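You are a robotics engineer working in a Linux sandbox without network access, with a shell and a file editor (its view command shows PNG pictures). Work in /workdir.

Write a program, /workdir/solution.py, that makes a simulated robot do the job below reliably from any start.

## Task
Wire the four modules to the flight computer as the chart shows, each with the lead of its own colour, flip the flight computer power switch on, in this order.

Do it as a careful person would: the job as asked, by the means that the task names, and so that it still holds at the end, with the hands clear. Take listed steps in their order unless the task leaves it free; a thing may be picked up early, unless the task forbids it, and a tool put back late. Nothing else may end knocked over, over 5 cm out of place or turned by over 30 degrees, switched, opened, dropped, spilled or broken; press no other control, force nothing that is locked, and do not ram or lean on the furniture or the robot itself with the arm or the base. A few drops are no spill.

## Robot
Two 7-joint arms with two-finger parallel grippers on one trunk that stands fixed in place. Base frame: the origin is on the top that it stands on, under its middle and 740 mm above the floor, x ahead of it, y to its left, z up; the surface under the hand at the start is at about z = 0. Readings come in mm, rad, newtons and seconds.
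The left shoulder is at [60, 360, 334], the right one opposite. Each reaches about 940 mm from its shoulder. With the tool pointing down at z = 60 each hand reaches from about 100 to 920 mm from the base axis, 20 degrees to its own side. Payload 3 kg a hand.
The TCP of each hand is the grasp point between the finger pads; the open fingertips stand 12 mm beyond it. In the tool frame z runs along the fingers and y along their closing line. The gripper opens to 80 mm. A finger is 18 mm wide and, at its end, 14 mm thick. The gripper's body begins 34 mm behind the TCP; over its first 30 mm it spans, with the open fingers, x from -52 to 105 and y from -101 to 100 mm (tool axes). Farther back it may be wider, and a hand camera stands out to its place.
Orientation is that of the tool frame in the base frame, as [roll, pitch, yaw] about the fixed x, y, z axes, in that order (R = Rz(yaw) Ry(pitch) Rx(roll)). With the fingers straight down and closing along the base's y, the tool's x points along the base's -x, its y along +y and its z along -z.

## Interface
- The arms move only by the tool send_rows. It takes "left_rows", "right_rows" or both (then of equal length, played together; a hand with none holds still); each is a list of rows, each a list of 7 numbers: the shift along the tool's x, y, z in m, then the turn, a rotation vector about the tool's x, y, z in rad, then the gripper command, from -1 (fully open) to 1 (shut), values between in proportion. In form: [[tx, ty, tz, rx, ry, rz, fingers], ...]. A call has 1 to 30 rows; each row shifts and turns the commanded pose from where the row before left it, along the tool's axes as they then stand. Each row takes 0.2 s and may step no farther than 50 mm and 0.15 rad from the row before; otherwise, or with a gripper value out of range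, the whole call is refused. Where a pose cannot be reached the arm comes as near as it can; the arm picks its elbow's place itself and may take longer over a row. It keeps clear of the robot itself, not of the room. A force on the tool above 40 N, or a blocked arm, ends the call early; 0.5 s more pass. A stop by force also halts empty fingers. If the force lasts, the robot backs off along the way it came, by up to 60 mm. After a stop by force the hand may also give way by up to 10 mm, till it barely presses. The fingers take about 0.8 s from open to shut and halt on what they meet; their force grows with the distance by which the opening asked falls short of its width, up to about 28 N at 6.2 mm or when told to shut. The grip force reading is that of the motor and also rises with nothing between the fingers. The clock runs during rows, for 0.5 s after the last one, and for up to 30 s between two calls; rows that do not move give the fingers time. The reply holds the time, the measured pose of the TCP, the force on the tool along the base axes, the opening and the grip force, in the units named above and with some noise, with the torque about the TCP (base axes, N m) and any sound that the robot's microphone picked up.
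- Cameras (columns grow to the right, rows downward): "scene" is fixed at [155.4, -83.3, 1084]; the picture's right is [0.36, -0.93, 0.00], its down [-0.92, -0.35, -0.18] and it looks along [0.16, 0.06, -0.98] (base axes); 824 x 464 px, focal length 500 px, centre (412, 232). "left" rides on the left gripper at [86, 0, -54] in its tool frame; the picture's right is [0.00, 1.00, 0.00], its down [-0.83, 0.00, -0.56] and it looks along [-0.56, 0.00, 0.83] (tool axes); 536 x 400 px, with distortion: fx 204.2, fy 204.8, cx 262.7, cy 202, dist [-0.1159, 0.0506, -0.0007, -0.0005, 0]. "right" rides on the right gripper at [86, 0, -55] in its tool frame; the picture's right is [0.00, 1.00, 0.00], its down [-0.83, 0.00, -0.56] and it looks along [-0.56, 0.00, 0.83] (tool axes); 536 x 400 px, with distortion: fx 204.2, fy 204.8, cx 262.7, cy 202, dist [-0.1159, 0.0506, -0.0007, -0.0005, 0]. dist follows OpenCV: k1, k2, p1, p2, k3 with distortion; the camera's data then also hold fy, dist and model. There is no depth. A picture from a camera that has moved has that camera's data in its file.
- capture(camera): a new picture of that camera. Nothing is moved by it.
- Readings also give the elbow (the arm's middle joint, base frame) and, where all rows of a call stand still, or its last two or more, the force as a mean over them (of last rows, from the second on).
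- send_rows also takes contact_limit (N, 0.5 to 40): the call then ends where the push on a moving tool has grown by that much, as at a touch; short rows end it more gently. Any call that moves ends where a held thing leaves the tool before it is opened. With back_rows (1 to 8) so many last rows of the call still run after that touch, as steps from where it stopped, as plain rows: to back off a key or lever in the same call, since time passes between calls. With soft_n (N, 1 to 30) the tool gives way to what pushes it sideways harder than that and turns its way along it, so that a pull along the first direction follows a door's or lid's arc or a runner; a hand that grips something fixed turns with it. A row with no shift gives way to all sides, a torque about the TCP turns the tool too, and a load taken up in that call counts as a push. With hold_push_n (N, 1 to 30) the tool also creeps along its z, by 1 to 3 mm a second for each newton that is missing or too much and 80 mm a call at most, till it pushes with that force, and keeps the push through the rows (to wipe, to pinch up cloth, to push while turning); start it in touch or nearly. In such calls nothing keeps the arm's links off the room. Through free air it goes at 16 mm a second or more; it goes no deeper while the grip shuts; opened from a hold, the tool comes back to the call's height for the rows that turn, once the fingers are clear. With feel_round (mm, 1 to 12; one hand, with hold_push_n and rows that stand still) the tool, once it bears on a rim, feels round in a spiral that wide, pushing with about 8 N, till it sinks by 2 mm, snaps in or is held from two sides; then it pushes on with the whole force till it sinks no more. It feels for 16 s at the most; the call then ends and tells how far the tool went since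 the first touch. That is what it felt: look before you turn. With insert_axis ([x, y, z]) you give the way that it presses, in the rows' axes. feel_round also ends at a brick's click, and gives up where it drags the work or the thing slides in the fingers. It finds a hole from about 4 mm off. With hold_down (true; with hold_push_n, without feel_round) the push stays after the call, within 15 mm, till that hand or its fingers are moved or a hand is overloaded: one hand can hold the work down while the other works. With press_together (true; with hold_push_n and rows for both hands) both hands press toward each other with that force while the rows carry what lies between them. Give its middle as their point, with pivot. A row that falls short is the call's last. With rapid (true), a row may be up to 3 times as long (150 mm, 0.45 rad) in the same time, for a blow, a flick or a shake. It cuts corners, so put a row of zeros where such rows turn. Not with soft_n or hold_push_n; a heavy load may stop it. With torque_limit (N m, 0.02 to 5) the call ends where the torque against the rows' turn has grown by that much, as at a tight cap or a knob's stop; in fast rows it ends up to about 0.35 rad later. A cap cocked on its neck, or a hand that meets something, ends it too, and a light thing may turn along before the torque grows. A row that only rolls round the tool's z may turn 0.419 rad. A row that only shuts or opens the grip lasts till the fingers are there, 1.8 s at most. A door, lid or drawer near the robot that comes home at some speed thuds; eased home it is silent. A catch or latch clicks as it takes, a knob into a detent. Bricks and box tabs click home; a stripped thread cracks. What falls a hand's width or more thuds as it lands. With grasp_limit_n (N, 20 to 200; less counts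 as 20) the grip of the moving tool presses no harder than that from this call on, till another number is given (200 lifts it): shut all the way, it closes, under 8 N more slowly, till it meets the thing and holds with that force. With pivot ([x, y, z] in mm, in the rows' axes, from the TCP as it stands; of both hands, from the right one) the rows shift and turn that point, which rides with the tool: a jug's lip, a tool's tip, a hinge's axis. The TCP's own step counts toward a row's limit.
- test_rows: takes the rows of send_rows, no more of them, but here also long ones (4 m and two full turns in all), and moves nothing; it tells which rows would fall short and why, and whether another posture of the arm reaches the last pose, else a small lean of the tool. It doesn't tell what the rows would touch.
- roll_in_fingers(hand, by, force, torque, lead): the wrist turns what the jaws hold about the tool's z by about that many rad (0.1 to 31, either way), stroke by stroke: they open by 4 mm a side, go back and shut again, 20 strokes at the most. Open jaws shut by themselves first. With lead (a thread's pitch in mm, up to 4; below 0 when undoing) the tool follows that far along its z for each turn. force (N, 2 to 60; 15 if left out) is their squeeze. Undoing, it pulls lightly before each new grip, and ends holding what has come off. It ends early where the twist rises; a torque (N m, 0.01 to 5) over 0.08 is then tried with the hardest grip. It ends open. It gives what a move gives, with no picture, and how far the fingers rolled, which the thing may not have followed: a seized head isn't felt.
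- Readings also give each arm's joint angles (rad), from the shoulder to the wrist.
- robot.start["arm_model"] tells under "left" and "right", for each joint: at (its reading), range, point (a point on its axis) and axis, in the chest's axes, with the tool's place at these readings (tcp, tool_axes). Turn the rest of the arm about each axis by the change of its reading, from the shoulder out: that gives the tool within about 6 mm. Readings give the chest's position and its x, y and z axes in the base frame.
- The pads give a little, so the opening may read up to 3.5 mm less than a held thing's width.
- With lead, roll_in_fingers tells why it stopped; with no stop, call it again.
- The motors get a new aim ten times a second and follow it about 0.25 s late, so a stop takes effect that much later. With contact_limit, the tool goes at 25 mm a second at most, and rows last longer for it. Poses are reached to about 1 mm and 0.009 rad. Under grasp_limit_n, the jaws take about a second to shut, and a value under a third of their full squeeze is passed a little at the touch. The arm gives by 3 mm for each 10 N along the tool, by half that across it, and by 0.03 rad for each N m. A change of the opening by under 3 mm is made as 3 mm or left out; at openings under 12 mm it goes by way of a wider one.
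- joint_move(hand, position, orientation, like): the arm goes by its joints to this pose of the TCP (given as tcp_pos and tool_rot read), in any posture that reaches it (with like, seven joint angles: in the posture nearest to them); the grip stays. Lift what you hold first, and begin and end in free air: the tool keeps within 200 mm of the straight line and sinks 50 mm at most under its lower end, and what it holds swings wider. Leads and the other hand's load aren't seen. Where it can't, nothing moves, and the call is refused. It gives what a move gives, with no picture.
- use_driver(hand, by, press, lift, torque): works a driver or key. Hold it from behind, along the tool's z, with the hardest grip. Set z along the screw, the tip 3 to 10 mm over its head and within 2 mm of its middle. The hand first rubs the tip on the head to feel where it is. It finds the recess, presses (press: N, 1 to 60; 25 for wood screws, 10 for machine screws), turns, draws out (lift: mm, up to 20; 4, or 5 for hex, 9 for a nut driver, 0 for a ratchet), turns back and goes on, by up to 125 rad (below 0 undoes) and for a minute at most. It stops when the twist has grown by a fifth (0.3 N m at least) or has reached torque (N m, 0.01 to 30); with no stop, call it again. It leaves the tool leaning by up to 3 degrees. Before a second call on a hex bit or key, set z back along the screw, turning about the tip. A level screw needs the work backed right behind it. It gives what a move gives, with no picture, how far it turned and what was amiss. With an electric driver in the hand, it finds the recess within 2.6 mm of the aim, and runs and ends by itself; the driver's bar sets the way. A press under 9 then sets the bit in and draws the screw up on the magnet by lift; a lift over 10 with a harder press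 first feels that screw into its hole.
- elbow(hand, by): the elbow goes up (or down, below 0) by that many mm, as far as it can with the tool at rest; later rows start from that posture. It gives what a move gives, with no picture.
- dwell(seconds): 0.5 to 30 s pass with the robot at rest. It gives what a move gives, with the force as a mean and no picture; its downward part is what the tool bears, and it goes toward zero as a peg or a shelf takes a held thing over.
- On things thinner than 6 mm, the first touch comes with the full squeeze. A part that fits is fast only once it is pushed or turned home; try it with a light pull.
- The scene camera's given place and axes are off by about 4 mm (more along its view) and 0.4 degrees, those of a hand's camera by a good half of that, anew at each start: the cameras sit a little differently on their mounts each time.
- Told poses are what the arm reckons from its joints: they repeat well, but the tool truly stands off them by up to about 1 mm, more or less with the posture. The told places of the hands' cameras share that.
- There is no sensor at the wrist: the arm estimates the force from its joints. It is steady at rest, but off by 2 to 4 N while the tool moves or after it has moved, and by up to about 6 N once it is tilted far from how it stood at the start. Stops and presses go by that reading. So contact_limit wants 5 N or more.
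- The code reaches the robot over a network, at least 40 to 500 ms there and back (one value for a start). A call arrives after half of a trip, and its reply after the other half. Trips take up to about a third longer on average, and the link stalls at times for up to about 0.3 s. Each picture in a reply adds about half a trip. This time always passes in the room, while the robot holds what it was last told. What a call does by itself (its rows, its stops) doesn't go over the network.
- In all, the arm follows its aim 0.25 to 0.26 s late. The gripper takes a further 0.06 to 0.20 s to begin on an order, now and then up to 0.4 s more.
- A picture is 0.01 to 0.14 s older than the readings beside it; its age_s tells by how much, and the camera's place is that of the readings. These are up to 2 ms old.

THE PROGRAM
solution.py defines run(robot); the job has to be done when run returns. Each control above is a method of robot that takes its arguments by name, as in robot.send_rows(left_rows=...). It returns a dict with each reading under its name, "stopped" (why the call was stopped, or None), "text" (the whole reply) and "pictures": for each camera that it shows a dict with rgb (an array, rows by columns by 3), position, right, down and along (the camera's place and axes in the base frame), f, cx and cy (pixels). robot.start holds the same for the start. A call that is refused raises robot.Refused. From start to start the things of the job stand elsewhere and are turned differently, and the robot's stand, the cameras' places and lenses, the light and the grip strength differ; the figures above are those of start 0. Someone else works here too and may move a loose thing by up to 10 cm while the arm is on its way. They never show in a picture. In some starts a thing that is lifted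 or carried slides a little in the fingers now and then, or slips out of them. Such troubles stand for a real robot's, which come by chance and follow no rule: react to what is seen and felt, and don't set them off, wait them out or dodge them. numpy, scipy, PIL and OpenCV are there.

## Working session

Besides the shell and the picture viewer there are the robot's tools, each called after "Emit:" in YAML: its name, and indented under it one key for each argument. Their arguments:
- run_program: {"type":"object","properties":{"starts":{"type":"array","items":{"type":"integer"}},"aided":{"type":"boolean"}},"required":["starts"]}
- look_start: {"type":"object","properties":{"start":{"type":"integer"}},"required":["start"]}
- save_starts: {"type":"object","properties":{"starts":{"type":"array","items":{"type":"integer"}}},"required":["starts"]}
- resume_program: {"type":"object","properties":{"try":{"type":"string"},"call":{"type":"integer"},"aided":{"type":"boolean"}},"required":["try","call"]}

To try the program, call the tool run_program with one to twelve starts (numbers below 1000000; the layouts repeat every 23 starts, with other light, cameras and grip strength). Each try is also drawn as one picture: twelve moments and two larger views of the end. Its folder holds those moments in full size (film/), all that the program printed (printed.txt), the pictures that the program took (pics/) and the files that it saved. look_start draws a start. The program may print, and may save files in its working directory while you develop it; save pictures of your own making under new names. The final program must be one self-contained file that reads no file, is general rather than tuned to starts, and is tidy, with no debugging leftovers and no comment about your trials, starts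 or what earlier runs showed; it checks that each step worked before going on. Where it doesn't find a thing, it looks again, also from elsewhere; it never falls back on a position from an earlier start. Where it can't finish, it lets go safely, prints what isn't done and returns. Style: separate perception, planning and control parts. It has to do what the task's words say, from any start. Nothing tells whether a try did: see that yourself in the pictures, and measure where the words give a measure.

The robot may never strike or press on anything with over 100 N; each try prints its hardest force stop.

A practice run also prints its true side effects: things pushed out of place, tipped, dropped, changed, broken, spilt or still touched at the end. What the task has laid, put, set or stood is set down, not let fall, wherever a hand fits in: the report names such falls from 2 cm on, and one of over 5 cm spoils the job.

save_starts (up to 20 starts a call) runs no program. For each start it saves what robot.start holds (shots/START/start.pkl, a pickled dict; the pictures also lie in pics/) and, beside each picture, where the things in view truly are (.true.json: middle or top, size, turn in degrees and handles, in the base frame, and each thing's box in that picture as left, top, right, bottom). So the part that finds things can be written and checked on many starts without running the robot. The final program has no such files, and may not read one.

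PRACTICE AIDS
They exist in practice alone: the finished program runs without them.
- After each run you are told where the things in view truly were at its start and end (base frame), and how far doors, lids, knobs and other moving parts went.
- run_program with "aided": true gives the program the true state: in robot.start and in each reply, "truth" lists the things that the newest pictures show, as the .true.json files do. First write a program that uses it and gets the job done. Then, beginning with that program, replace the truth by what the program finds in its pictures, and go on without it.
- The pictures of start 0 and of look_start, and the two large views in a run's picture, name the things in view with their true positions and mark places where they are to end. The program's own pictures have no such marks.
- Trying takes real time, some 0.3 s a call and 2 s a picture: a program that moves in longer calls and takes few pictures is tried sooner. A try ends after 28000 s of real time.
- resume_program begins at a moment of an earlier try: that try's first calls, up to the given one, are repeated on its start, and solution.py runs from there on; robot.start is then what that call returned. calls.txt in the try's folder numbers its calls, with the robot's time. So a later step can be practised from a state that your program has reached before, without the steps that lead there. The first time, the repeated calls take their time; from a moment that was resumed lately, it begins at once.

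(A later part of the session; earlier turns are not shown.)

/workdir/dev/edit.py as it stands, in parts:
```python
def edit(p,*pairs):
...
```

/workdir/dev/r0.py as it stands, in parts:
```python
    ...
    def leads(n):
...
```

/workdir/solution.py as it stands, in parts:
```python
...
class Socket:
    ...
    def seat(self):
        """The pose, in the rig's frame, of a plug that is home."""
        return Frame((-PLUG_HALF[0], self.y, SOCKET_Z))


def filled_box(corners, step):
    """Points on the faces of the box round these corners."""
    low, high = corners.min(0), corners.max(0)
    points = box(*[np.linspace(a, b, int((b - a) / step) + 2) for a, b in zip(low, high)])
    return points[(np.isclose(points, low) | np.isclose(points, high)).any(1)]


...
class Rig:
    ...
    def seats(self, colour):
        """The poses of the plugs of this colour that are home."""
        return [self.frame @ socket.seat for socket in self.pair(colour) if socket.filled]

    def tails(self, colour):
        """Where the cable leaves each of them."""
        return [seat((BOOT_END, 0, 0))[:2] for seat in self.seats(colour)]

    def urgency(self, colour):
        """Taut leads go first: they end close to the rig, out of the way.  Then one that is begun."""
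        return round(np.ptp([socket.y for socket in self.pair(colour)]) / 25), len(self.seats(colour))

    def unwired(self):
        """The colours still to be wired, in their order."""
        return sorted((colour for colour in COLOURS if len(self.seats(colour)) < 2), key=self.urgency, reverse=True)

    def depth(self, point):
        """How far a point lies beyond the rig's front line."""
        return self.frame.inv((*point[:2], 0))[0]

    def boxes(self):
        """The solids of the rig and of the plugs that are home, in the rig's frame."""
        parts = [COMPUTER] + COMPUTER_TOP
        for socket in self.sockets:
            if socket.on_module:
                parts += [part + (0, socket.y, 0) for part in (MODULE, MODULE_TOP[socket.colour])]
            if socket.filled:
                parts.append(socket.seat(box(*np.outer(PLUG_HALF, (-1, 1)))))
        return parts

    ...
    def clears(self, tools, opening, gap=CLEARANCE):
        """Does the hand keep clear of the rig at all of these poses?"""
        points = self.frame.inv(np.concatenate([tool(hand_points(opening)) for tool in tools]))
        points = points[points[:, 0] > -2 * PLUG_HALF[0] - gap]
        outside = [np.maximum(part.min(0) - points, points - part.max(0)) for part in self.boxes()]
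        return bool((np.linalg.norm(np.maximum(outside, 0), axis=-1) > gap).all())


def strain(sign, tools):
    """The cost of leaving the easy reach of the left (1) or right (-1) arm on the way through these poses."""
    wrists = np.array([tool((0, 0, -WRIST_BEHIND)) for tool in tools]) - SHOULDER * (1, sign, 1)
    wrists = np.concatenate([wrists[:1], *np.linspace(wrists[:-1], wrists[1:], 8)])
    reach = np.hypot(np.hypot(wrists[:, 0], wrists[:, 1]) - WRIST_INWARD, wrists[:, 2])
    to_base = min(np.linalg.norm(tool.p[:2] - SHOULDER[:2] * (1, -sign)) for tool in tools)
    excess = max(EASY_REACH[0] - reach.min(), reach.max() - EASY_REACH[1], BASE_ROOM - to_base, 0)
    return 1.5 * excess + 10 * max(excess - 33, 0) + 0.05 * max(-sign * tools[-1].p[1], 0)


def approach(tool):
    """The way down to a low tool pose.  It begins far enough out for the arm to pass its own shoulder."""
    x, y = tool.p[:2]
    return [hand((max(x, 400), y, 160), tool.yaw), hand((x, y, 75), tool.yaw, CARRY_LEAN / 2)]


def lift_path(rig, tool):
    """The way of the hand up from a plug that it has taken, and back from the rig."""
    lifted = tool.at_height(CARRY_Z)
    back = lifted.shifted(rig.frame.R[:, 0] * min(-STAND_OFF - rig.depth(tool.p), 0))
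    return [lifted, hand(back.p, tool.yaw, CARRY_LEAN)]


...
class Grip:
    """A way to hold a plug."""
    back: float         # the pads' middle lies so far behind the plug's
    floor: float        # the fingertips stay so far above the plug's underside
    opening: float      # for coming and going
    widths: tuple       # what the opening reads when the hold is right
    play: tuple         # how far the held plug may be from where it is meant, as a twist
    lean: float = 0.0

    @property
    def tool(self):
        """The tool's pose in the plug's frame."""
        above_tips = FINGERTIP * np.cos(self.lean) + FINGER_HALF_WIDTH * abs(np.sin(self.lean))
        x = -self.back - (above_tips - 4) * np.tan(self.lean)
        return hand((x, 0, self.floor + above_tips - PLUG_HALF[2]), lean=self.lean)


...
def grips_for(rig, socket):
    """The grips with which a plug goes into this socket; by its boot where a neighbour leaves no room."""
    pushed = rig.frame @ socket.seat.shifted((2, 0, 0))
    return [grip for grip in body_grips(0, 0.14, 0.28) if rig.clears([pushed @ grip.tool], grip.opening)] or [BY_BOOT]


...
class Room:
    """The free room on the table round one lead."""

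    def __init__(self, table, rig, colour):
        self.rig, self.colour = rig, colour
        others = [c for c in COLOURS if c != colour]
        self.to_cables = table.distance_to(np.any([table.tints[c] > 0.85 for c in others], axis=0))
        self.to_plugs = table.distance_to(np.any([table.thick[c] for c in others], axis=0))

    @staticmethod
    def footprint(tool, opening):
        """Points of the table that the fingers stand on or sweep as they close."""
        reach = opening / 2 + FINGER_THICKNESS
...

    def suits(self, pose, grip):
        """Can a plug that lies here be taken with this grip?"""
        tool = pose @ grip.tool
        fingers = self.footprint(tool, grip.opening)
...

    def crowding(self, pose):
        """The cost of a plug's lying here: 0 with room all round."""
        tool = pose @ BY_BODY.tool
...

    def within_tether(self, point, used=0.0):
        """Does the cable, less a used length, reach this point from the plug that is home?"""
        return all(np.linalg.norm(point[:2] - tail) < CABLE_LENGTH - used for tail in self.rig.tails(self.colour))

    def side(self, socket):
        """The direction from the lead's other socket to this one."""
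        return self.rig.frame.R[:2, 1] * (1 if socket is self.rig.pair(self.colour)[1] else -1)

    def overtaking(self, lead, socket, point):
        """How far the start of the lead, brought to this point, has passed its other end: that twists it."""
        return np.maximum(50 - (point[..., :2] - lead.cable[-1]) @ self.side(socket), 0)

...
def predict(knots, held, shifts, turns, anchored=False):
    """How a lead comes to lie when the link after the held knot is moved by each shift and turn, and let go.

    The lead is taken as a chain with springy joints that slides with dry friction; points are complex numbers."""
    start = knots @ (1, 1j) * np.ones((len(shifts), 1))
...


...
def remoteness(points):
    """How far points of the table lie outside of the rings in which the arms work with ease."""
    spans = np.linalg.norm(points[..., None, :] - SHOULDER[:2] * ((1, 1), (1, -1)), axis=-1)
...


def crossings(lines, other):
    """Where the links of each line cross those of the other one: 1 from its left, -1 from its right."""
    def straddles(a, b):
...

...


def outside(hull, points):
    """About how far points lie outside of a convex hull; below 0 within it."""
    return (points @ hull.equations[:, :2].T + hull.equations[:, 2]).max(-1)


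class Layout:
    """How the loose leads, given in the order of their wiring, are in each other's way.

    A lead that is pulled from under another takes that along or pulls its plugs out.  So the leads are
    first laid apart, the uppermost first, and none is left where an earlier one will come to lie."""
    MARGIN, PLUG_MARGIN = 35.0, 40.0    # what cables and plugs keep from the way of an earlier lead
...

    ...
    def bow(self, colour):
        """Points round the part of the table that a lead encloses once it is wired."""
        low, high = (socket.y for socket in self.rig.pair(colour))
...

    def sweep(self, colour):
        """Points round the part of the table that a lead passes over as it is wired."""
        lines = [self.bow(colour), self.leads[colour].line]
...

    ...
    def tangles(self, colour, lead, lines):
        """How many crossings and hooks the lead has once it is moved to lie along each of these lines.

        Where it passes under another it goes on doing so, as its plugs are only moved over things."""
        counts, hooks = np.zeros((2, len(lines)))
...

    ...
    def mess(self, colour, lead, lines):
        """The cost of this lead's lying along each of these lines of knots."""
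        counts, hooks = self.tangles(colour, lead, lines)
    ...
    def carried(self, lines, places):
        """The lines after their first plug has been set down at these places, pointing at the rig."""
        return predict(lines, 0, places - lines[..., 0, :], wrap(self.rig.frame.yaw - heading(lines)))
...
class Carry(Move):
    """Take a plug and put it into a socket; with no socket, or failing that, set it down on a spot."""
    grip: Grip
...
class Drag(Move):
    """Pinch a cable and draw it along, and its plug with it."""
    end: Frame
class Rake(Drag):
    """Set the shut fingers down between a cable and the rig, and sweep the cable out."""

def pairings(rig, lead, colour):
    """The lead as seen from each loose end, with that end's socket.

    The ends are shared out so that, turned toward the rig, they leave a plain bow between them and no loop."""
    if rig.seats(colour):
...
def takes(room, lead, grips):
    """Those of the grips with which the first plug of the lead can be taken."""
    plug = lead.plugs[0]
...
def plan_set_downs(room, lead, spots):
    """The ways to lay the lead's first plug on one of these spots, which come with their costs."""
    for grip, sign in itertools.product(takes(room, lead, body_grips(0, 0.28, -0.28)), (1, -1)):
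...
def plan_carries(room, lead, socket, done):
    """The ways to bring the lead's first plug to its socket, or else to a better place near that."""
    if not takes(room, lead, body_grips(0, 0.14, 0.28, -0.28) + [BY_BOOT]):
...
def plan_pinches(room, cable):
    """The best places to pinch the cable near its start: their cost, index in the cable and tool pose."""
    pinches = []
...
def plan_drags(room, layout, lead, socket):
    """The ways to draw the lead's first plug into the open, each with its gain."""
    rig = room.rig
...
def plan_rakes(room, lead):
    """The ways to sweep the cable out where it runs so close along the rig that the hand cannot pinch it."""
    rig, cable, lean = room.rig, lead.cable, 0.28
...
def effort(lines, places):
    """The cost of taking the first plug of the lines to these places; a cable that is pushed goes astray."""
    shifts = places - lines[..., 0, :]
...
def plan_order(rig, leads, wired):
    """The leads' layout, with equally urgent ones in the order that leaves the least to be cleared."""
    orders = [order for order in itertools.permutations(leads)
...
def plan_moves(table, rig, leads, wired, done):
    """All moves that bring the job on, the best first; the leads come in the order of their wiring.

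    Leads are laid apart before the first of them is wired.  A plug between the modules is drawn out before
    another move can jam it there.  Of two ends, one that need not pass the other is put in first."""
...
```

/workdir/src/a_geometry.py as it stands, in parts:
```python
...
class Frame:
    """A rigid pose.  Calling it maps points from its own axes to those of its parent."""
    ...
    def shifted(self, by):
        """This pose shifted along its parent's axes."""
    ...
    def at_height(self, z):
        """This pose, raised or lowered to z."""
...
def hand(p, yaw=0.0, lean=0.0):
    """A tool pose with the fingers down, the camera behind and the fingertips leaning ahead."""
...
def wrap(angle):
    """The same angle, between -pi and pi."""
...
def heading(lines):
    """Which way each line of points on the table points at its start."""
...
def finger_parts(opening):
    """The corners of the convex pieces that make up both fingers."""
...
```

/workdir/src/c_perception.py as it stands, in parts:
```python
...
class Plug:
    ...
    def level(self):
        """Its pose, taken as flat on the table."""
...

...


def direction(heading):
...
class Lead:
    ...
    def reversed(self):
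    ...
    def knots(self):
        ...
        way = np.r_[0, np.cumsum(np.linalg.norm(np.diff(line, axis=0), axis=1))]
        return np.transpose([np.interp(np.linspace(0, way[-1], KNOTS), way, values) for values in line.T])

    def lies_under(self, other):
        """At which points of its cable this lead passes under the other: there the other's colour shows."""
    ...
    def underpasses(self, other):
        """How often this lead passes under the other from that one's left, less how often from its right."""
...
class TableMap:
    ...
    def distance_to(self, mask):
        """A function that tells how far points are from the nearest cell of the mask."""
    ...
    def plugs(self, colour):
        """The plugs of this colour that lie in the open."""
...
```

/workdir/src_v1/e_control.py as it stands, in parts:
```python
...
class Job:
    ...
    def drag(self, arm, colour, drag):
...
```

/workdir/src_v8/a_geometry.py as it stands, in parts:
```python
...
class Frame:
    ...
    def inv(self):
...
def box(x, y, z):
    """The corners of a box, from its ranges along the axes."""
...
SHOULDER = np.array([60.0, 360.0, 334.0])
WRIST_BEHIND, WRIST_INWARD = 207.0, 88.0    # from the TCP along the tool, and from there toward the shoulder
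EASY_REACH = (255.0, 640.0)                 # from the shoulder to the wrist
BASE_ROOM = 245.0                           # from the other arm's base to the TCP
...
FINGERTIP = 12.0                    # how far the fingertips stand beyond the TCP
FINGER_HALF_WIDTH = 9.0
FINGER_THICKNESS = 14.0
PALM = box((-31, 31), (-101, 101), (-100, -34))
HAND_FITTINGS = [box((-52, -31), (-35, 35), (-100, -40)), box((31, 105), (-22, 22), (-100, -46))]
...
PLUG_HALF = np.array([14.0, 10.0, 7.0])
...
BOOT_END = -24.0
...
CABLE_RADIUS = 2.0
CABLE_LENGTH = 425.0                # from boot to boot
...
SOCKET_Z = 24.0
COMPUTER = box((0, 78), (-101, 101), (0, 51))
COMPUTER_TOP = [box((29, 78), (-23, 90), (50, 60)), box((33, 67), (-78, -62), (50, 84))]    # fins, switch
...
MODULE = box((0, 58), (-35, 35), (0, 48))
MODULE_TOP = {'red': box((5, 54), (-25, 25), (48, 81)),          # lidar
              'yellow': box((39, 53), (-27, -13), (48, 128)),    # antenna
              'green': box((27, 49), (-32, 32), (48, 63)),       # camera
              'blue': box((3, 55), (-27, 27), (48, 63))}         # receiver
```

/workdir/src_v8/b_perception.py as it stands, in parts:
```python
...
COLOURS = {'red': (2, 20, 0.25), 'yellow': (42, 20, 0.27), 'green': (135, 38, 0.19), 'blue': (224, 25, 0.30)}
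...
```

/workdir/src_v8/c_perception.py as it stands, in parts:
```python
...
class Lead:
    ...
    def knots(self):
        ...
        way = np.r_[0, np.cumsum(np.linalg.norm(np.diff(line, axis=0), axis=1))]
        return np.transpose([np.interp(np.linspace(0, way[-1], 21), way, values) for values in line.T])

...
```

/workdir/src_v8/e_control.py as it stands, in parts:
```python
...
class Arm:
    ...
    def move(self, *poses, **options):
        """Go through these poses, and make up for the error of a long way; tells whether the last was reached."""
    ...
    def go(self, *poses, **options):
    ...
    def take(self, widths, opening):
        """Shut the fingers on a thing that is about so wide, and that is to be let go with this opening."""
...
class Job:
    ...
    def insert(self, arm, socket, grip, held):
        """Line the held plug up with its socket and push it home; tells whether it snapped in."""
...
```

```bash
cd /workdir; cat > src/d_planning.py <<'E'


# =============================================================================================
# Planning
#
# Each possible move gets a cost: about 0 for a plug that goes straight into its socket, more for
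# a detour, a cramped place or a strained arm, and less by the mess that the move clears away.
# =============================================================================================

CARRY_Z = 58.0          # the hand's height with a plug: over the leads, yet a short way to fall
CARRY_LEAN = -0.2       # so the camera sees the held plug against the table
STAND_OFF = 100.0       # how far before the rig a plug is carried
CLEARANCE = 4.0         # the least gap between the hand and the rig
CAUGHT_DEPTH = -15.0    # a plug that lies deeper reaches in between the modules

PINCH_OPENING = 18.0
PINCH_PLAY = 4.0        # how far from the middle of the fingers the cable may lie
PINCH_RELEASE = 45.0    # a bent cable stays wedged between fingers that open less
PINCH_Z = FINGERTIP + 1.2
DRAG_Z = 34.0

SET_DOWN_COST, DRAG_COST, RAKE_COST = 100.0, 170.0, 550.0
REPEAT_COST = 350.0     # for each time that the same move was made before
BARRED = 1000.0
WORTH_CLEARING = 70.0   # the least gain for which a lead is laid aside
WEARINESS = 25.0        # what that grows by with each move of the lead
MOST_CLEARING = 10      # after so many moves, a lead is left as it lies until its turn


# ------------------------------------------------------------------------- the rig as found

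@dataclass
class Socket:
    """A socket on a module or on the computer, and the colour of the lead that belongs in it."""
    name: str
    colour: str
    y: float
    on_module: bool
    filled: bool = False

    @property
    def seat(self):
        """The pose, in the rig's frame, of a plug that is home."""
        return Frame((-PLUG_HALF[0], self.y, SOCKET_Z))


def filled_box(corners, step):
    """Points on the faces of the box round these corners."""
    low, high = corners.min(0), corners.max(0)
    points = box(*[np.linspace(a, b, int((b - a) / step) + 2) for a, b in zip(low, high)])
    return points[(np.isclose(points, low) | np.isclose(points, high)).any(1)]


@lru_cache
def hand_points(opening):
    """Points all over the hand, in the tool frame."""
    fingers = finger_parts(opening)
    return np.concatenate([filled_box(part, 10) for part in [PALM] + HAND_FITTINGS]
                          + [filled_box(tip, 5) for tip in fingers[:2]] + fingers)


@dataclass
class Rig:
    """The computer and the modules, which are fixed along one front line."""
    frame: Frame
    sockets: list

    def pair(self, colour):
        """The two sockets of this colour, the right one first."""
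        return sorted((socket for socket in self.sockets if socket.colour == colour), key=lambda socket: socket.y)

    def seats(self, colour):
        """The poses of the plugs of this colour that are home."""
        return [self.frame @ socket.seat for socket in self.pair(colour) if socket.filled]

    def tails(self, colour):
        """Where the cable leaves each of them."""
        return [seat((BOOT_END, 0, 0))[:2] for seat in self.seats(colour)]

    def urgency(self, colour):
        """Taut leads go first: they end close to the rig, out of the way.  Then one that is begun."""
        return round(np.ptp([socket.y for socket in self.pair(colour)]) / 25), len(self.seats(colour))

    def unwired(self):
        """The colours still to be wired, in their order."""
        return sorted((colour for colour in COLOURS if len(self.seats(colour)) < 2), key=self.urgency, reverse=True)

    def depth(self, point):
        """How far a point lies beyond the rig's front line."""
        return self.frame.inv((*point[:2], 0))[0]

    def boxes(self):
        """The solids of the rig and of the plugs that are home, in the rig's frame."""
        parts = [COMPUTER] + COMPUTER_TOP
        for socket in self.sockets:
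            if socket.on_module:
                parts += [part + (0, socket.y, 0) for part in (MODULE, MODULE_TOP[socket.colour])]
            if socket.filled:
                parts.append(socket.seat(box(*np.outer(PLUG_HALF, (-1, 1)))))
        return parts

    def solids(self):
        """The same in the base frame."""
        return [self.frame(part) for part in self.boxes()]

    def modules(self):
        """The solid of each colour's module."""
        return {s.colour: [self.frame(MODULE + (0, s.y, 0))] for s in self.sockets if s.on_module}

    def clears(self, tools, opening, gap=CLEARANCE):
        """Does the hand keep clear of the rig at all of these poses?"""
        points = self.frame.inv(np.concatenate([tool(hand_points(opening)) for tool in tools]))
        points = points[points[:, 0] > -2 * PLUG_HALF[0] - gap]
        beyond = [np.maximum(part.min(0) - points, points - part.max(0)) for part in self.boxes()]
        return bool((np.linalg.norm(np.maximum(beyond, 0), axis=-1) > gap).all())


# -------------------------------------------------------------------- reach, paths and grips

def strain(sign, tools):
    """The cost of leaving the easy reach of the left (1) or right (-1) arm on the way through these poses."""
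    wrists = np.array([tool((0, 0, -WRIST_BEHIND)) for tool in tools]) - SHOULDER * (1, sign, 1)
    wrists = np.concatenate([wrists[:1], *np.linspace(wrists[:-1], wrists[1:], 8)])
    reach = np.hypot(np.hypot(wrists[:, 0], wrists[:, 1]) - WRIST_INWARD, wrists[:, 2])
    to_base = min(np.linalg.norm(tool.p[:2] - SHOULDER[:2] * (1, -sign)) for tool in tools)
    excess = max(EASY_REACH[0] - reach.min(), reach.max() - EASY_REACH[1], BASE_ROOM - to_base, 0)
    return 1.5 * excess + 10 * max(excess - 33, 0) + 0.05 * max(-sign * tools[-1].p[1], 0)


def least_strain(tools):
    """The strain for the arm that these poses suit better."""
    return min(strain(sign, tools) for sign in (1, -1))


def remoteness(points):
    """How far points of the table lie outside of the rings in which the arms work with ease."""
    spans = np.linalg.norm(points[..., None, :] - SHOULDER[:2] * ((1, 1), (1, -1)), axis=-1)
    return np.maximum(np.abs(spans - 510) - 190, BASE_ROOM + 20 - spans[..., ::-1]).clip(0).min(-1)


def approach(tool):
    """The way down to a low tool pose.  It begins far enough out for the arm to pass its own shoulder."""
    x, y = tool.p[:2]
    return [hand((max(x, 400), y, 160), tool.yaw), hand((x, y, 75), tool.yaw, CARRY_LEAN / 2)]


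def lift_path(rig, tool):
    """The way of the hand up from a plug that it has taken, and back from the rig."""
    lifted = tool.at_height(CARRY_Z)
    back = lifted.shifted(rig.frame.R[:, 0] * min(-STAND_OFF - rig.depth(tool.p), 0))
    return [lifted, hand(back.p, tool.yaw, CARRY_LEAN)]


def carry_path(rig, tool, y):
    """The way on to the place before the rig at y.  A long one tows the other plug, so it skirts the wired leads."""
    start = rig.frame.inv(tool.p)[1]
    places = [(-STAND_OFF, y)]
    if abs(y - start) > 330 and any(s.filled and (s.y - y) * (s.y - start) < 0 for s in rig.sockets):
        places.insert(0, (-2 * STAND_OFF, 0.4 * start + 0.6 * y))
    return lift_path(rig, tool) + [rig.frame @ hand((*place, CARRY_Z), lean=CARRY_LEAN) for place in places]


def push_path(rig, socket, grip):
    """The way of the hand as it pushes a plug into this socket."""
    return [rig.frame @ socket.seat.shifted((x, 0, 0)) @ grip.tool for x in (-25, 0)]


@dataclass
class Grip:
    """A way to hold a plug."""
    back: float         # the pads' middle lies so far behind the plug's
    floor: float        # the fingertips stay so far above the plug's underside
    opening: float      # for coming and going
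    widths: tuple       # what the opening reads when the hold is right
    play: tuple         # how far the held plug may be from where it is meant, as a twist
    lean: float = 0.0

    @property
    def tool(self):
        """The tool's pose in the plug's frame."""
        above_tips = FINGERTIP * np.cos(self.lean) + FINGER_HALF_WIDTH * abs(np.sin(self.lean))
        x = -self.back - (above_tips - 4) * np.tan(self.lean)
        return hand((x, 0, self.floor + above_tips - PLUG_HALF[2]), lean=self.lean)


BY_BODY = Grip(8.0, 5.2, 31.0, (17.5, 20.3), (2.0, 0.3, 0.8, 0.005, 0.012, 0.01))
BY_BOOT = Grip(24.3, 2.8, 17.0, (3.8, 7.6), (2.0, 0.6, 0.6, 0.02, 0.02, 0.04))
TILTED_WIDTHS = (17.5, 21.8)        # a plug that is only to be set down may be held a little tilted


def body_grips(*leans):
    """The grip by the body, with the hand at each of these leans."""
    return [replace(BY_BODY, lean=lean) for lean in leans]


def grips_for(rig, socket):
    """The grips with which a plug goes into this socket; by its boot where a neighbour leaves no room."""
    pushed = rig.frame @ socket.seat.shifted((2, 0, 0))
    return [grip for grip in body_grips(0, 0.14, 0.28) if rig.clears([pushed @ grip.tool], grip.opening)] or [BY_BOOT]


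class Room:
    """The free room on the table round one lead."""

    def __init__(self, table, rig, colour):
        self.rig, self.colour = rig, colour
        others = [c for c in COLOURS if c != colour]
        self.to_cables = table.distance_to(np.any([table.tints[c] > 0.85 for c in others], axis=0))
        self.to_plugs = table.distance_to(np.any([table.thick[c] for c in others], axis=0))

    @staticmethod
    def footprint(tool, opening):
        """Points of the table that the fingers stand on or sweep as they close."""
        reach = opening / 2 + FINGER_THICKNESS
        return tool(box(np.linspace(-9, 9, 5), np.linspace(-reach, reach, 15), (FINGERTIP,)))

    def suits(self, pose, grip):
        """Can a plug that lies here be taken with this grip?"""
        tool = pose @ grip.tool
        fingers = self.footprint(tool, grip.opening)
        return (self.to_plugs(fingers).min() > 2
                and self.to_cables(pose(box((-12, -6, 0, 6, 12), (-6, 0, 6), (0,)))).min() > 2
                and (grip.floor > 2 * CABLE_RADIUS or self.to_cables(fingers).min() > 1.5)
                and self.rig.clears([tool, approach(tool)[-1]], grip.opening))

    def takes(self, lead, grips):
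        """Those of the grips with which the first plug of the lead can be taken."""
        plug = lead.plugs[0]
        return [grip for grip in grips if plug and not plug.on_side and self.suits(plug.level, grip)]

    def crowding(self, pose):
        """The cost of a plug's lying here: 0 with room all round."""
        tool = pose @ BY_BODY.tool
        points = np.r_[self.footprint(tool, BY_BODY.opening), pose(box((-30, 22), (-8, 8), (0,)))]
        palm = self.rig.frame.inv(tool(PALM))[:, 0].max()
        return (3 * max(12 - self.to_cables(points).min(), 0) + 4 * max(18 - self.to_plugs(points).min(), 0)
                + 4 * max(palm + 22, 0))

    def within_tether(self, point, used=0.0):
        """Does the cable, less a used length, reach this point from the plug that is home?"""
        return all(np.linalg.norm(point[:2] - tail) < CABLE_LENGTH - used for tail in self.rig.tails(self.colour))

    def side(self, socket):
        """The direction from the lead's other socket to this one."""
        return self.rig.frame.R[:2, 1] * (1 if socket is self.rig.pair(self.colour)[1] else -1)

    def overtaking(self, lead, socket, point):
        """How far the start of the lead, brought to this point, has passed its other end: that twists it."""
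        return np.maximum(50 - (point[..., :2] - lead.cable[-1]) @ self.side(socket), 0)

    def unfitness(self, spot, grip):
        """The cost of setting a plug down here.  Its cable turns it, so it has to suit at nearby headings too."""
        misfits = sum(not self.suits(spot @ level((0, 0, 0), yaw), grip) for yaw in (-0.5, 0, 0.5))
        return self.crowding(spot) + 40 * misfits

    def spot(self, socket, used):
        """A free place near this socket to set a plug down, from where an arm can put it in; not a used one."""
        frame, grip = self.rig.frame, grips_for(self.rig, socket)[0]
        there = {sign: strain(sign, push_path(self.rig, socket, grip)) for sign in (1, -1)}
        spots = [frame @ Frame((x, socket.y + y, PLUG_HALF[2]))
                 for x in np.arange(-236, -65, 14) for y in np.arange(-252, 253, 14)]

        def cost(spot):
            tools = [spot @ grip.tool, approach(spot @ grip.tool)[-1]]
            return (0.25 * np.linalg.norm(spot.p - frame((-90, socket.y, 0)))
                    + min(strain(sign, tools) + there[sign] for sign in there)
                    + BARRED * (not self.within_tether(spot.p, 50))
                    + 80 * sum(np.linalg.norm(spot.p - old.p) < 30 for old in used))

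        best = sorted(spots, key=lambda spot: cost(spot) + self.crowding(spot))[:60]
        return min(best, key=lambda spot: cost(spot) + self.unfitness(spot, grip))


# ------------------------------------------------------------- how leads move, and tangle

def predict(knots, held, shifts, turns, anchored=False):
    """How a lead comes to lie when the link after the held knot is moved by each shift and turn, and let go.

    The lead is taken as a chain with springy joints that slides with dry friction; points are complex numbers."""
    start = knots @ (1, 1j) * np.ones((len(shifts), 1))
    count = start.shape[1]
    follows, bends = np.tril(np.ones((count, count - 1)), -1), np.diff(np.eye(count + 1)[2:], axis=0)
    springs, friction = 3000 * bends.T @ bends, np.r_[12, np.ones(count - 2), 12]
    state, points, links = np.zeros((len(start), count + 1)), start, np.diff(start)
    for share in (*np.linspace(0.1, 1, 10), None):
        aims, fixed = points.copy(), [-2, -1] * anchored
        if share:
            aims[:, held] = start[:, held] + share * shifts @ (1, 1j)
            aims[:, held + 1] = aims[:, held] + np.diff(start)[:, held] * np.exp(1j * share * turns)
            fixed += [held, held + 1]
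        for _ in range(3):
            weights = friction / (np.abs(points - aims) + 3)
            weights[:, fixed] = 100
            slopes = np.concatenate([np.broadcast_to((1, 1j), (*start.shape, 2)), 1j * links[:, None] * follows], -1)
            weighted = slopes.conj().swapaxes(1, 2) * weights[:, None]
            forces = (weighted @ (points - aims)[..., None]).real + springs @ state[..., None]
            state -= np.linalg.solve((weighted @ slopes).real + springs, forces)[..., 0]
            links = np.diff(start) * np.exp(1j * state[:, 2:])
            points = start[:, :1] + state[:, :1] + 1j * state[:, 1:2] + links @ follows.T
    return np.stack([points.real, points.imag], -1)


def crossings(lines, other):
    """Where the links of each line cross those of the other one: 1 from its left, -1 from its right."""
    def straddles(a, b):
        normals = np.diff(a, axis=-2)[..., ::-1] * (1, -1)
        sides = normals @ np.swapaxes(b, -1, -2) > (normals * a[..., :-1, :]).sum(-1, keepdims=True)
        return np.diff(sides.astype(np.int8))

    return np.abs(straddles(lines, other)) * np.swapaxes(straddles(other, lines), -1, -2)


def outside(hull, points):
    """About how far points lie outside of a convex hull; below 0 within it."""
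    return (points @ hull.equations[:, :2].T + hull.equations[:, 2]).max(-1)


def pairings(rig, lead, colour):
    """The lead as seen from each loose end, with that end's socket.

    The ends are shared out so that, turned toward the rig, they leave a plain bow between them and no loop."""
    if rig.seats(colour):
        return [(lead.reversed(), socket) for socket in rig.pair(colour) if not socket.filled]
    knots = lead.knots
    turns = wrap(rig.frame.yaw - heading(np.array([knots, knots[::-1]])))
    leftward = wrap(np.diff(np.angle(np.diff(knots @ (1, 1j))))).sum() + turns[1] - turns[0]
    if not lead.whole or np.triu(crossings(knots, knots), 2).any():
        leftward = (knots[1] - knots[-2]) @ rig.frame.R[:2, 1]
    return list(zip((lead.reversed(), lead) if leftward > 0 else (lead, lead.reversed()), rig.pair(colour)))


class Layout:
    """How the loose leads, given in the order of their wiring, are in each other's way.

    A lead that is pulled from under another takes that along or pulls its plugs out.  So the leads are
    first laid apart, the uppermost first, and none is left where an earlier one will come to lie."""
    MARGIN, PLUG_MARGIN = 35.0, 40.0    # what cables and plugs keep from the way of an earlier lead
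    BOW_MARGIN = 60.0                   # what plugs keep from where it ends, lest they are towed under it
    CROSSING, HOOK = 300.0, 500.0       # the costs of leads that cross, and that are hooked into each other

    def __init__(self, rig, leads, wired):
        self.rig, self.leads, self.wired = rig, leads, wired
        self.bows = {colour: ConvexHull(self.bow(colour)) for colour in leads}
        self.sweeps = {colour: ConvexHull(self.sweep(colour)) for colour in leads}

    def bow(self, colour):
        """Points round the part of the table that a lead encloses once it is wired."""
        low, high = (socket.y for socket in self.rig.pair(colour))
        sag, angles = 0.44 * np.sqrt(max(CABLE_LENGTH ** 2 - (high - low) ** 2, 0)), np.linspace(0, np.pi, 9)
        x, y = BOOT_END - PLUG_HALF[0] - sag * np.sin(angles), (high + low + (high - low + 20) * np.cos(angles)) / 2
        bow = np.c_[x, y, np.zeros(len(x))]
        return self.rig.frame(np.r_[bow, bow * (0, 1, 0)])[:, :2]

    def sweep(self, colour):
        """Points round the part of the table that a lead passes over as it is wired."""
        lines = [self.bow(colour), self.leads[colour].line]
        if not self.rig.seats(colour):
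            for lead, socket in pairings(self.rig, self.leads[colour], colour):
                lines += list(self.carried(lead.knots, self.rig.frame([socket.seat.p])[:, :2]))
        return np.concatenate(lines)

    def carried(self, lines, places):
        """The lines after their first plug has been set down at these places, pointing at the rig."""
        return predict(lines, 0, places - lines[..., 0, :], wrap(self.rig.frame.yaw - heading(lines)))

    def others(self, colour):
        """The loose leads but this one."""
        return [lead for other, lead in self.leads.items() if other != colour]

    def awkwardness(self, lines):
        """The cost of each line's first half: near the table's edges or the rig, or with a plug hard to take."""
        frame = self.rig.frame
        depth, aside = np.moveaxis((lines[:, :HALF_KNOTS] - frame.p[:2]) @ frame.R[:2, :2], -1, 0)
        to_cable = np.linalg.norm(lines[:, 4:, None] - lines[:, None, :2], axis=-1).min((1, 2))
        at_edges = 2 * np.maximum(np.abs(aside) - 550, 0).max(1) + 0.5 * np.maximum(-340 - depth, 0).max(1)
        at_rig = 3 * np.clip(depth[:, 0] + 45, 0, 80) + 1.5 * np.clip(depth[:, 5:].max(1) + 90, 0, 80)
        askew = 80 * np.maximum(np.abs(wrap(heading(lines) - frame.yaw)) - 1, 0) ** 2
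        return at_edges + at_rig + askew + 3 * np.maximum(40 - to_cable, 0) + 2 * remoteness(lines[:, 0])

    def tangles(self, colour, lead, lines):
        """How many crossings and hooks the lead has once it is moved to lie along each of these lines.

        Where it passes under another it goes on doing so, as its plugs are only moved over things."""
        counts, hooks = np.zeros((2, len(lines)))
        for other in self.others(colour):
            signs = crossings(lines, other.knots)
            caught = other.underpasses(lead) or crossings(lead.knots, other.knots).sum()
            under = lead.underpasses(other) if caught else 0
            over = signs.sum((1, 2)) - under
            counts += np.maximum(np.abs(signs).sum((1, 2)), abs(under) + np.abs(over))
            hooks += under * over != 0
        return counts, hooks

    def escapes(self, lead, lines):
        """Under how many wired leads the lead's first half passes, and how many of them each line has left.

        Drawn out from under them it comes free; lifted over them it is hooked."""
        above = [other.knots for other in self.wired if lead.lies_under(other)[:len(lead.cable) // 2].any()
                 and crossings(lead.knots[:HALF_KNOTS], other.knots).sum()]
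        left = [crossings(lines[:, :HALF_KNOTS], knots).sum((1, 2)) == 0 for knots in above]
        return len(above), sum(left, np.zeros(len(lines)))

    def mess(self, colour, lead, lines):
        """The cost of this lead's lying along each of these lines of knots."""
        counts, hooks = self.tangles(colour, lead, lines)
        cost = self.CROSSING * counts + self.HOOK * hooks + self.awkwardness(lines) + self.awkwardness(lines[:, ::-1])
        for other in self.others(colour):
            nearness = np.maximum(25 - KDTree(other.line).query(lines)[0], 0)
            cost += 0.6 * nearness.sum(1) + 2 * nearness[:, [0, -1]].sum(1)
        swept, overrun = np.zeros(lines.shape[:2]), np.zeros((len(lines), 2))
        for earlier in itertools.takewhile(lambda other: other != colour, self.leads):
            gaps, to_bow = outside(self.sweeps[earlier], lines), outside(self.bows[earlier], lines[:, [0, -1]])
            swept = np.maximum(swept, self.MARGIN - gaps)
            overrun = np.maximum(overrun, np.maximum(self.PLUG_MARGIN - gaps[:, [0, -1]], self.BOW_MARGIN - to_bow))
        return cost + 3 * np.minimum(swept, 80).max(1) + 0.4 * swept.sum(1) + 6 * np.minimum(overrun, 35).sum(1)

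    def total_mess(self):
        """The cost of all loose leads as they lie."""
        return sum(self.mess(colour, lead, lead.knots[None])[0] for colour, lead in self.leads.items())

    def gains(self, colour, lead, lines):
        """How much less of a mess the lead is along each line; it is not to move where it lies under another."""
        pinned = [knot for other in self.others(colour)
                  for knot in cdist(lead.cable[lead.lies_under(other)], lead.knots).argmin(1)]
        upset = np.linalg.norm(lines[:, pinned] - lead.knots[pinned], axis=-1).max(1, initial=0)
        before, after = (self.mess(colour, lead, some) for some in (lead.knots[None], lines))
        return before - after - 8 * np.maximum(upset - 30, 0)


# ------------------------------------------------------------------------------------ moves

@dataclass
class Move:
    """One thing that a hand does with a lead."""
    colour: str
    cost: float
    sign: int               # which arm
    tools: list             # the poses that it has to reach
    start: Frame


@dataclass
class Carry(Move):
    """Take a plug and put it into a socket; with no socket, or failing that, set it down on a spot."""
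    grip: Grip
    socket: Socket
    spot: Frame


@dataclass
class Drag(Move):
    """Pinch a cable and draw it along, and its plug with it."""
    end: Frame


class Rake(Drag):
    """Set the shut fingers down between a cable and the rig, and sweep the cable out."""


def plan_set_downs(room, lead, spots):
    """The ways to lay the lead's first plug on one of these spots, which come with their costs."""
    for grip, sign in itertools.product(room.takes(lead, body_grips(0, 0.28, -0.28)), (1, -1)):
        pose, grip = lead.plugs[0].level, replace(grip, widths=TILTED_WIDTHS)
        there = approach(pose @ grip.tool) + [pose @ grip.tool] + lift_path(room.rig, pose @ grip.tool)
        moves = []
        for cost, spot in spots:
            tools = there + [(spot @ grip.tool).at_height(CARRY_Z), spot @ grip.tool]
            cost += SET_DOWN_COST + 30 * abs(grip.lean) + strain(sign, tools)
            cost += BARRED * (not room.rig.clears(tools[-1:], grip.opening))
            moves.append(Carry(room.colour, cost, sign, tools, pose, grip, None, spot))
        yield from sorted(moves, key=lambda move: move.cost)[:1]


def plan_carries(room, lead, socket, done):
    """The ways to bring the lead's first plug to its socket, or else to a better place near that."""
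    if not room.takes(lead, body_grips(0, 0.14, 0.28, -0.28) + [BY_BOOT]):
        return
    rig, pose = room.rig, lead.plugs[0].level
    spot = room.spot(socket, [pose] + [move.start for move in done if isinstance(move, Carry)])
    span = np.linalg.norm(lead.cable[-1] - rig.frame((-STAND_OFF, socket.y, 0))[:2])
    towing = 0.2 * max(span - 0.9 * CABLE_LENGTH, 0)
    yield from plan_set_downs(room, lead, [(towing, spot)])
    grips = grips_for(rig, socket)
    least = least_strain(push_path(rig, socket, grips[0]))
    for grip, sign in itertools.product(room.takes(lead, grips), (1, -1)):
        tool = pose @ grip.tool
        tools = approach(tool) + [tool] + carry_path(rig, tool, socket.y) + push_path(rig, socket, grip)
        cost = towing + 30 * abs(grip.lean) + strain(sign, tools) - least
        yield Carry(room.colour, cost, sign, tools, pose, grip, socket, spot)


def plan_pinches(room, cable):
    """The best places to pinch the cable near its start: their cost, index in the cable and tool pose."""
    pinches, turns = [], (0, -0.35, 0.35, np.pi, np.pi - 0.35, np.pi + 0.35)
    for k in range(3, min(len(cable) - 10, 66), 3):
        along, rest, choices = heading(cable[[k - 2, k + 2]]), np.r_[cable[:max(k - 6, 0)], cable[k + 7:]], []
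        for turn, aside in itertools.product(turns, (0, -PINCH_PLAY, PINCH_PLAY)):
            tool = hand((*cable[k], PINCH_Z), along + turn) @ Frame((0, aside, 0))
            fingers = room.footprint(tool, PINCH_OPENING)
            free = min(room.to_cables(fingers).min(), cdist(fingers[:, :2], rest).min() - CABLE_RADIUS)
            cost = 1.5 * k + 12 * abs(np.sin(turn)) + abs(aside) + 3 * abs(tool.yaw) + 3 * max(8 - free, 0)
            if abs(tool.yaw) < 2.0 and room.to_cables(tool(box((-9, 0, 9), (-9, 0, 9), (0,)))).min() > 3:
                choices.append((cost + 400 * (free < 2), k, tool))
        choices.sort(key=lambda pinch: pinch[0])
        clear = (pinch for pinch in choices if room.rig.clears([pinch[2]], PINCH_OPENING, CLEARANCE + 3))
        pinches += itertools.islice(clear, 1)
    return sorted(pinches, key=lambda pinch: pinch[0] + least_strain(approach(pinch[2]) + [pinch[2]]))[:8]


def plan_drag_ends(room, lead, index, tool):
    """The poses to which a pinch on the cable may be drawn; straight back, if the plug is between the modules."""
    rig, ends = room.rig, []
    back = heading(np.array([tool.p[:2], lead.head]))
    widest = 20 if rig.depth(lead.head) > CAUGHT_DEPTH else 120
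    squaring = np.clip(wrap(rig.frame.yaw - back - np.pi), -0.8, 0.8)
    for turn, way in itertools.product(np.radians(np.arange(-widest, widest + 1, 20)), range(40, 221, 20)):
        goal = tool.p[:2] + way * direction(back + turn)
        end = hand((*goal, DRAG_Z), tool.yaw + squaring * min(way / 100, 1))
        if (rig.depth(goal) > -320 and room.within_tether(goal, CABLE_STEP * index + 20)
                and (rig.depth(goal) < -110 or rig.clears([end.at_height(PINCH_Z)], PINCH_RELEASE))):
            ends.append(end)
    return ends


def plan_drags(room, layout, lead, socket):
    """The ways to draw the lead's first plug into the open, each with its gain."""
    rig = room.rig
    for cost, index, tool in plan_pinches(room, lead.cable):
        ends = plan_drag_ends(room, lead, index, tool)
        if not ends:
            continue
        shifts, yaws = np.array([end.p - tool.p for end in ends])[:, :2], np.array([end.yaw for end in ends])
        held = np.linalg.norm(lead.knots[:-1] + lead.knots[1:] - 2 * tool.p[:2], axis=1).argmin()
        lines = predict(lead.knots, held, shifts, wrap(yaws - tool.yaw), bool(rig.seats(room.colour)))
        gains, (above, left) = layout.gains(room.colour, lead, lines), layout.escapes(lead, lines)
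        futility = 2 * np.maximum(30 - np.linalg.norm(lines[:, 0] - lead.head, axis=1), 0) + 200 * (above - left)
        crowding = [room.crowding(level((*line[0], PLUG_HALF[2]), heading(line))) for line in lines]
        costs = (DRAG_COST + cost + 0.3 * np.linalg.norm(shifts, axis=1) + futility + crowding
                 + room.overtaking(lead, socket, lines[:, 0]) + 12 * wrap(heading(lines) - rig.frame.yaw) ** 2)
        for sign in (1, -1):
            drags = []
            for k in np.argsort(costs - 0.3 * gains)[:30]:
                tools = approach(tool) + [tool, tool.at_height(DRAG_Z), ends[k], approach(ends[k])[-1]]
                drags.append((Drag(room.colour, costs[k] + strain(sign, tools), sign, tools, tool, ends[k]), gains[k]))
            yield min(drags, key=lambda drag: drag[0].cost - 0.3 * drag[1])


def plan_rakes(room, lead):
    """The ways to sweep the cable out where it runs so close along the rig that the hand cannot pinch it."""
    rig, cable, lean = room.rig, lead.cable, 0.28
    height = PINCH_Z + FINGER_HALF_WIDTH * np.sin(lean)
    for k, beyond in itertools.product(range(3, min(len(cable) - 10, 40), 3), (14, 22)):
        tool = hand((*cable[k], height), rig.frame.yaw, lean).shifted(beyond * rig.frame.R[:, 0])
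        fingers, askew = room.footprint(tool, 0), abs(np.cos(heading(cable[[k - 2, k + 2]]) - rig.frame.yaw))
        free = min(room.to_cables(fingers).min(), cdist(fingers[:, :2], lead.line).min() - CABLE_RADIUS)
        if rig.depth(cable[k]) > -115 and askew < 0.7 and free > 3 and rig.clears([tool, approach(tool)[-1]], 0):
            shifts = -np.arange(20, 121, 10)[:, None] * rig.frame.R[:, 0]
            clear = np.cumprod([room.to_cables(fingers + shift).min() > 0 for shift in shifts]).sum()
            end = tool.shifted(shifts[max(clear - 2, 3)])
            tools, cost = approach(tool) + [tool, end, approach(end)[-1]], RAKE_COST + 1.5 * k + 30 * askew - 10 * clear
            for sign in (1, -1):
                yield Rake(room.colour, cost + strain(sign, tools), sign, tools, tool, end)


def effort(lines, places):
    """The cost of taking the first plug of the lines to these places; a cable that is pushed goes astray."""
    shifts = places - lines[..., 0, :]
    pushed = -(shifts * direction(heading(lines))).sum(1)
    return 0.2 * np.linalg.norm(shifts, axis=1) + 1.5 * np.maximum(pushed - 40, 0)


def plan_clearing(room, layout, lead, socket, done):
    """Costs and free spots where the lead's first plug is less in the way, maybe once the other lies beside it."""
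    frame, worth = room.rig.frame, WORTH_CLEARING + WEARINESS * len(done)
    tried = [lead.head] + [pose.p[:2] for move in done for pose in (move.start, move.tools[-1])]
    places = frame(box(np.arange(-265, -60, 25), np.arange(-525, 526, 25), (0,)))[:, :2]
    places = places[(room.overtaking(lead, socket, places) == 0) & (remoteness(places) < 25)
                    & (cdist(places, tried).min(1) > 40)
                    & (np.linalg.norm(places - lead.knots[-1], axis=1) < CABLE_LENGTH + 50)]
    if not len(places):
        return []
    lines, beside = layout.carried(lead.knots, places), places - 110 * room.side(socket)
    gains = layout.gains(room.colour, lead, lines)
    later = layout.gains(room.colour, lead, layout.carried(lines[:, ::-1], beside)[:, ::-1])
    later = 0.8 * later + 0.2 * gains - SET_DOWN_COST - effort(lines[:, ::-1], beside) - 8 * remoteness(lead.knots[-1])
    gains = np.where(np.linalg.norm(places - lead.head, axis=1) > 60, np.maximum(gains, later), gains)
    costs = effort(lead.knots, places) - gains + layout.HOOK * layout.escapes(lead, lines)[1]
    spots = ((costs[k], Frame((*places[k], PLUG_HALF[2]), frame.R)) for k in np.argsort(costs) if costs[k] < -worth)
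    free = ((cost + room.unfitness(spot, BY_BODY), spot) for cost, spot in spots if room.suits(spot, BY_BODY))
    return list(itertools.islice(free, 60))


def plan_order(rig, leads, wired):
    """The leads' layout, with equally urgent ones in the order that leaves the least to be cleared."""
    orders = [order for order in itertools.permutations(leads)
              if list(map(rig.urgency, order)) == list(map(rig.urgency, leads))]
    layouts = [Layout(rig, {colour: leads[colour] for colour in order}, wired) for order in orders]
    return min(layouts, key=Layout.total_mess)


def rank_wiring(room, layout, lead, socket, drags, done):
    """The moves that bring the lead's first plug toward its socket, with their ranks.

    Of two ends, one goes in first that need not pass the other and hooks no lead."""
    seat = room.rig.frame(socket.seat.p)[:2]
    line = layout.carried(lead.knots, seat[None])
    hooks, trapped = layout.tangles(room.colour, lead, line)[1][0], layout.escapes(lead, line)[1][0]
    caught = room.rig.depth(lead.head) > CAUGHT_DEPTH
    waits = 0 if caught else 600 * (room.overtaking(lead, socket, seat) > 0) + 300 * hooks
    return ([(move.cost + waits - 0.3 * min(gain, 0), move) for move, gain in drags]
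            + [(move.cost + waits, move) for move in plan_rakes(room, lead)]
            + [(move.cost + waits + layout.HOOK * trapped, move) for move in plan_carries(room, lead, socket, done)])


def rank_moves(room, layout, lead, socket, done):
    """The moves of the lead's first plug, with their ranks.  Laying it aside, where that pays, goes before wiring."""
    own = [move for move in done if move.colour == room.colour]
    clearing = not room.rig.seats(room.colour) and lead.whole and len(own) < MOST_CLEARING
    spots = plan_clearing(room, layout, lead, socket, own) if clearing else []
    set_downs = list(plan_set_downs(room, lead, spots))
    ranked = [(move.cost - 500, move) for move in set_downs if move.cost < DRAG_COST]
    stuck = clearing and not set_downs and (room.rig.depth(lead.head) > CAUGHT_DEPTH or spots)
    its_turn = room.colour == next(iter(layout.leads))
    drags = list(plan_drags(room, layout, lead, socket)) if its_turn or stuck else []
    if stuck:
        ranked += [(move.cost - gain - 700, move) for move, gain in drags]
    return ranked + (rank_wiring(room, layout, lead, socket, drags, done) if its_turn else [])


def plan_moves(table, rig, leads, wired, done):
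    """All moves that bring the job on, the best first; the leads come in the order of their wiring.

    A plug between the modules is drawn out before a move of its lead's other end can jam it there."""
    layout, ranked = plan_order(rig, leads, wired), []
    for colour, whole_lead in layout.leads.items():
        room, ends = Room(table, rig, colour), pairings(rig, whole_lead, colour)
        caught = [rig.depth(lead.head) > CAUGHT_DEPTH for lead, _ in ends]
        for (lead, socket), is_caught in zip(ends, caught):
            waits = 2 * BARRED * (any(caught) and not is_caught)
            ranked += [(rank + waits, move) for rank, move in rank_moves(room, layout, lead, socket, done)]

    def repeats(move):
        return sum(type(old) is type(move) and np.linalg.norm(old.start.p - move.start.p) < 8 for old in done)

    return [move for _, move in sorted(ranked, key=lambda entry: entry[0] + REPEAT_COST * repeats(entry[1]))]
E
cat > /tmp/e.py <<'E'
exec(open('/workdir/dev/edit.py').read())
edit('c_perception.py',("CABLE_STEP = 5.0\n","CABLE_STEP = 5.0                # between the points of a traced cable\nKNOTS, HALF_KNOTS = 21, 11      # how many points stand for a lead in planning, and for half of it\n"),
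("np.linspace(0, way[-1], 21)","np.linspace(0, way[-1], KNOTS)"))
E
python3 /tmp/e.py; grep -n "find_modules\|takes(" dev/*.py src/e_control.py | cut -c1-140
```

```text
dev/u1.py:18:        print('  ',side[0],m[:3],np.degrees(m[3:]),fr.p-[455,y0,0],round(np.degrees(fr.yaw),2),{a:round(float(b),1) for a,b in 
dev/u3.py:24:        l=log[i]; find_modules([View(l['pic'],Frame(l['p'],l['R']),80).adjust(*Q[k,l['side']][:2])],level(*Q[k,l['side']][2:]))
dev/u4.py:7:    for n in (16,18): find_modules([mkview(W[n]).adjust(m,g)],f)
src/e_control.py:215:            modules.update(self.find_modules(arm))
src/e_control.py:241:    def find_modules(self, arm):
src/e_control.py:246:            seen = find_modules([arm.look()], arm.rig_frame)
```

```bash
cd /workdir; ls -t /tmp/bash_jobs.*/ | head -5; d=$(ls -td /tmp/bash_jobs.*/*/ | sed -n 3p); ls $d; grep -rl "along_view" /tmp/bash_jobs.* 2>/dev/null | head
```

```text
95f929a35404
build.sh
dev
pics
runs
shots
solution.py
src
src_v1
src_v2
src_v3
src_v4
src_v5
src_v6
src_v7
src_v8
start0
v
```

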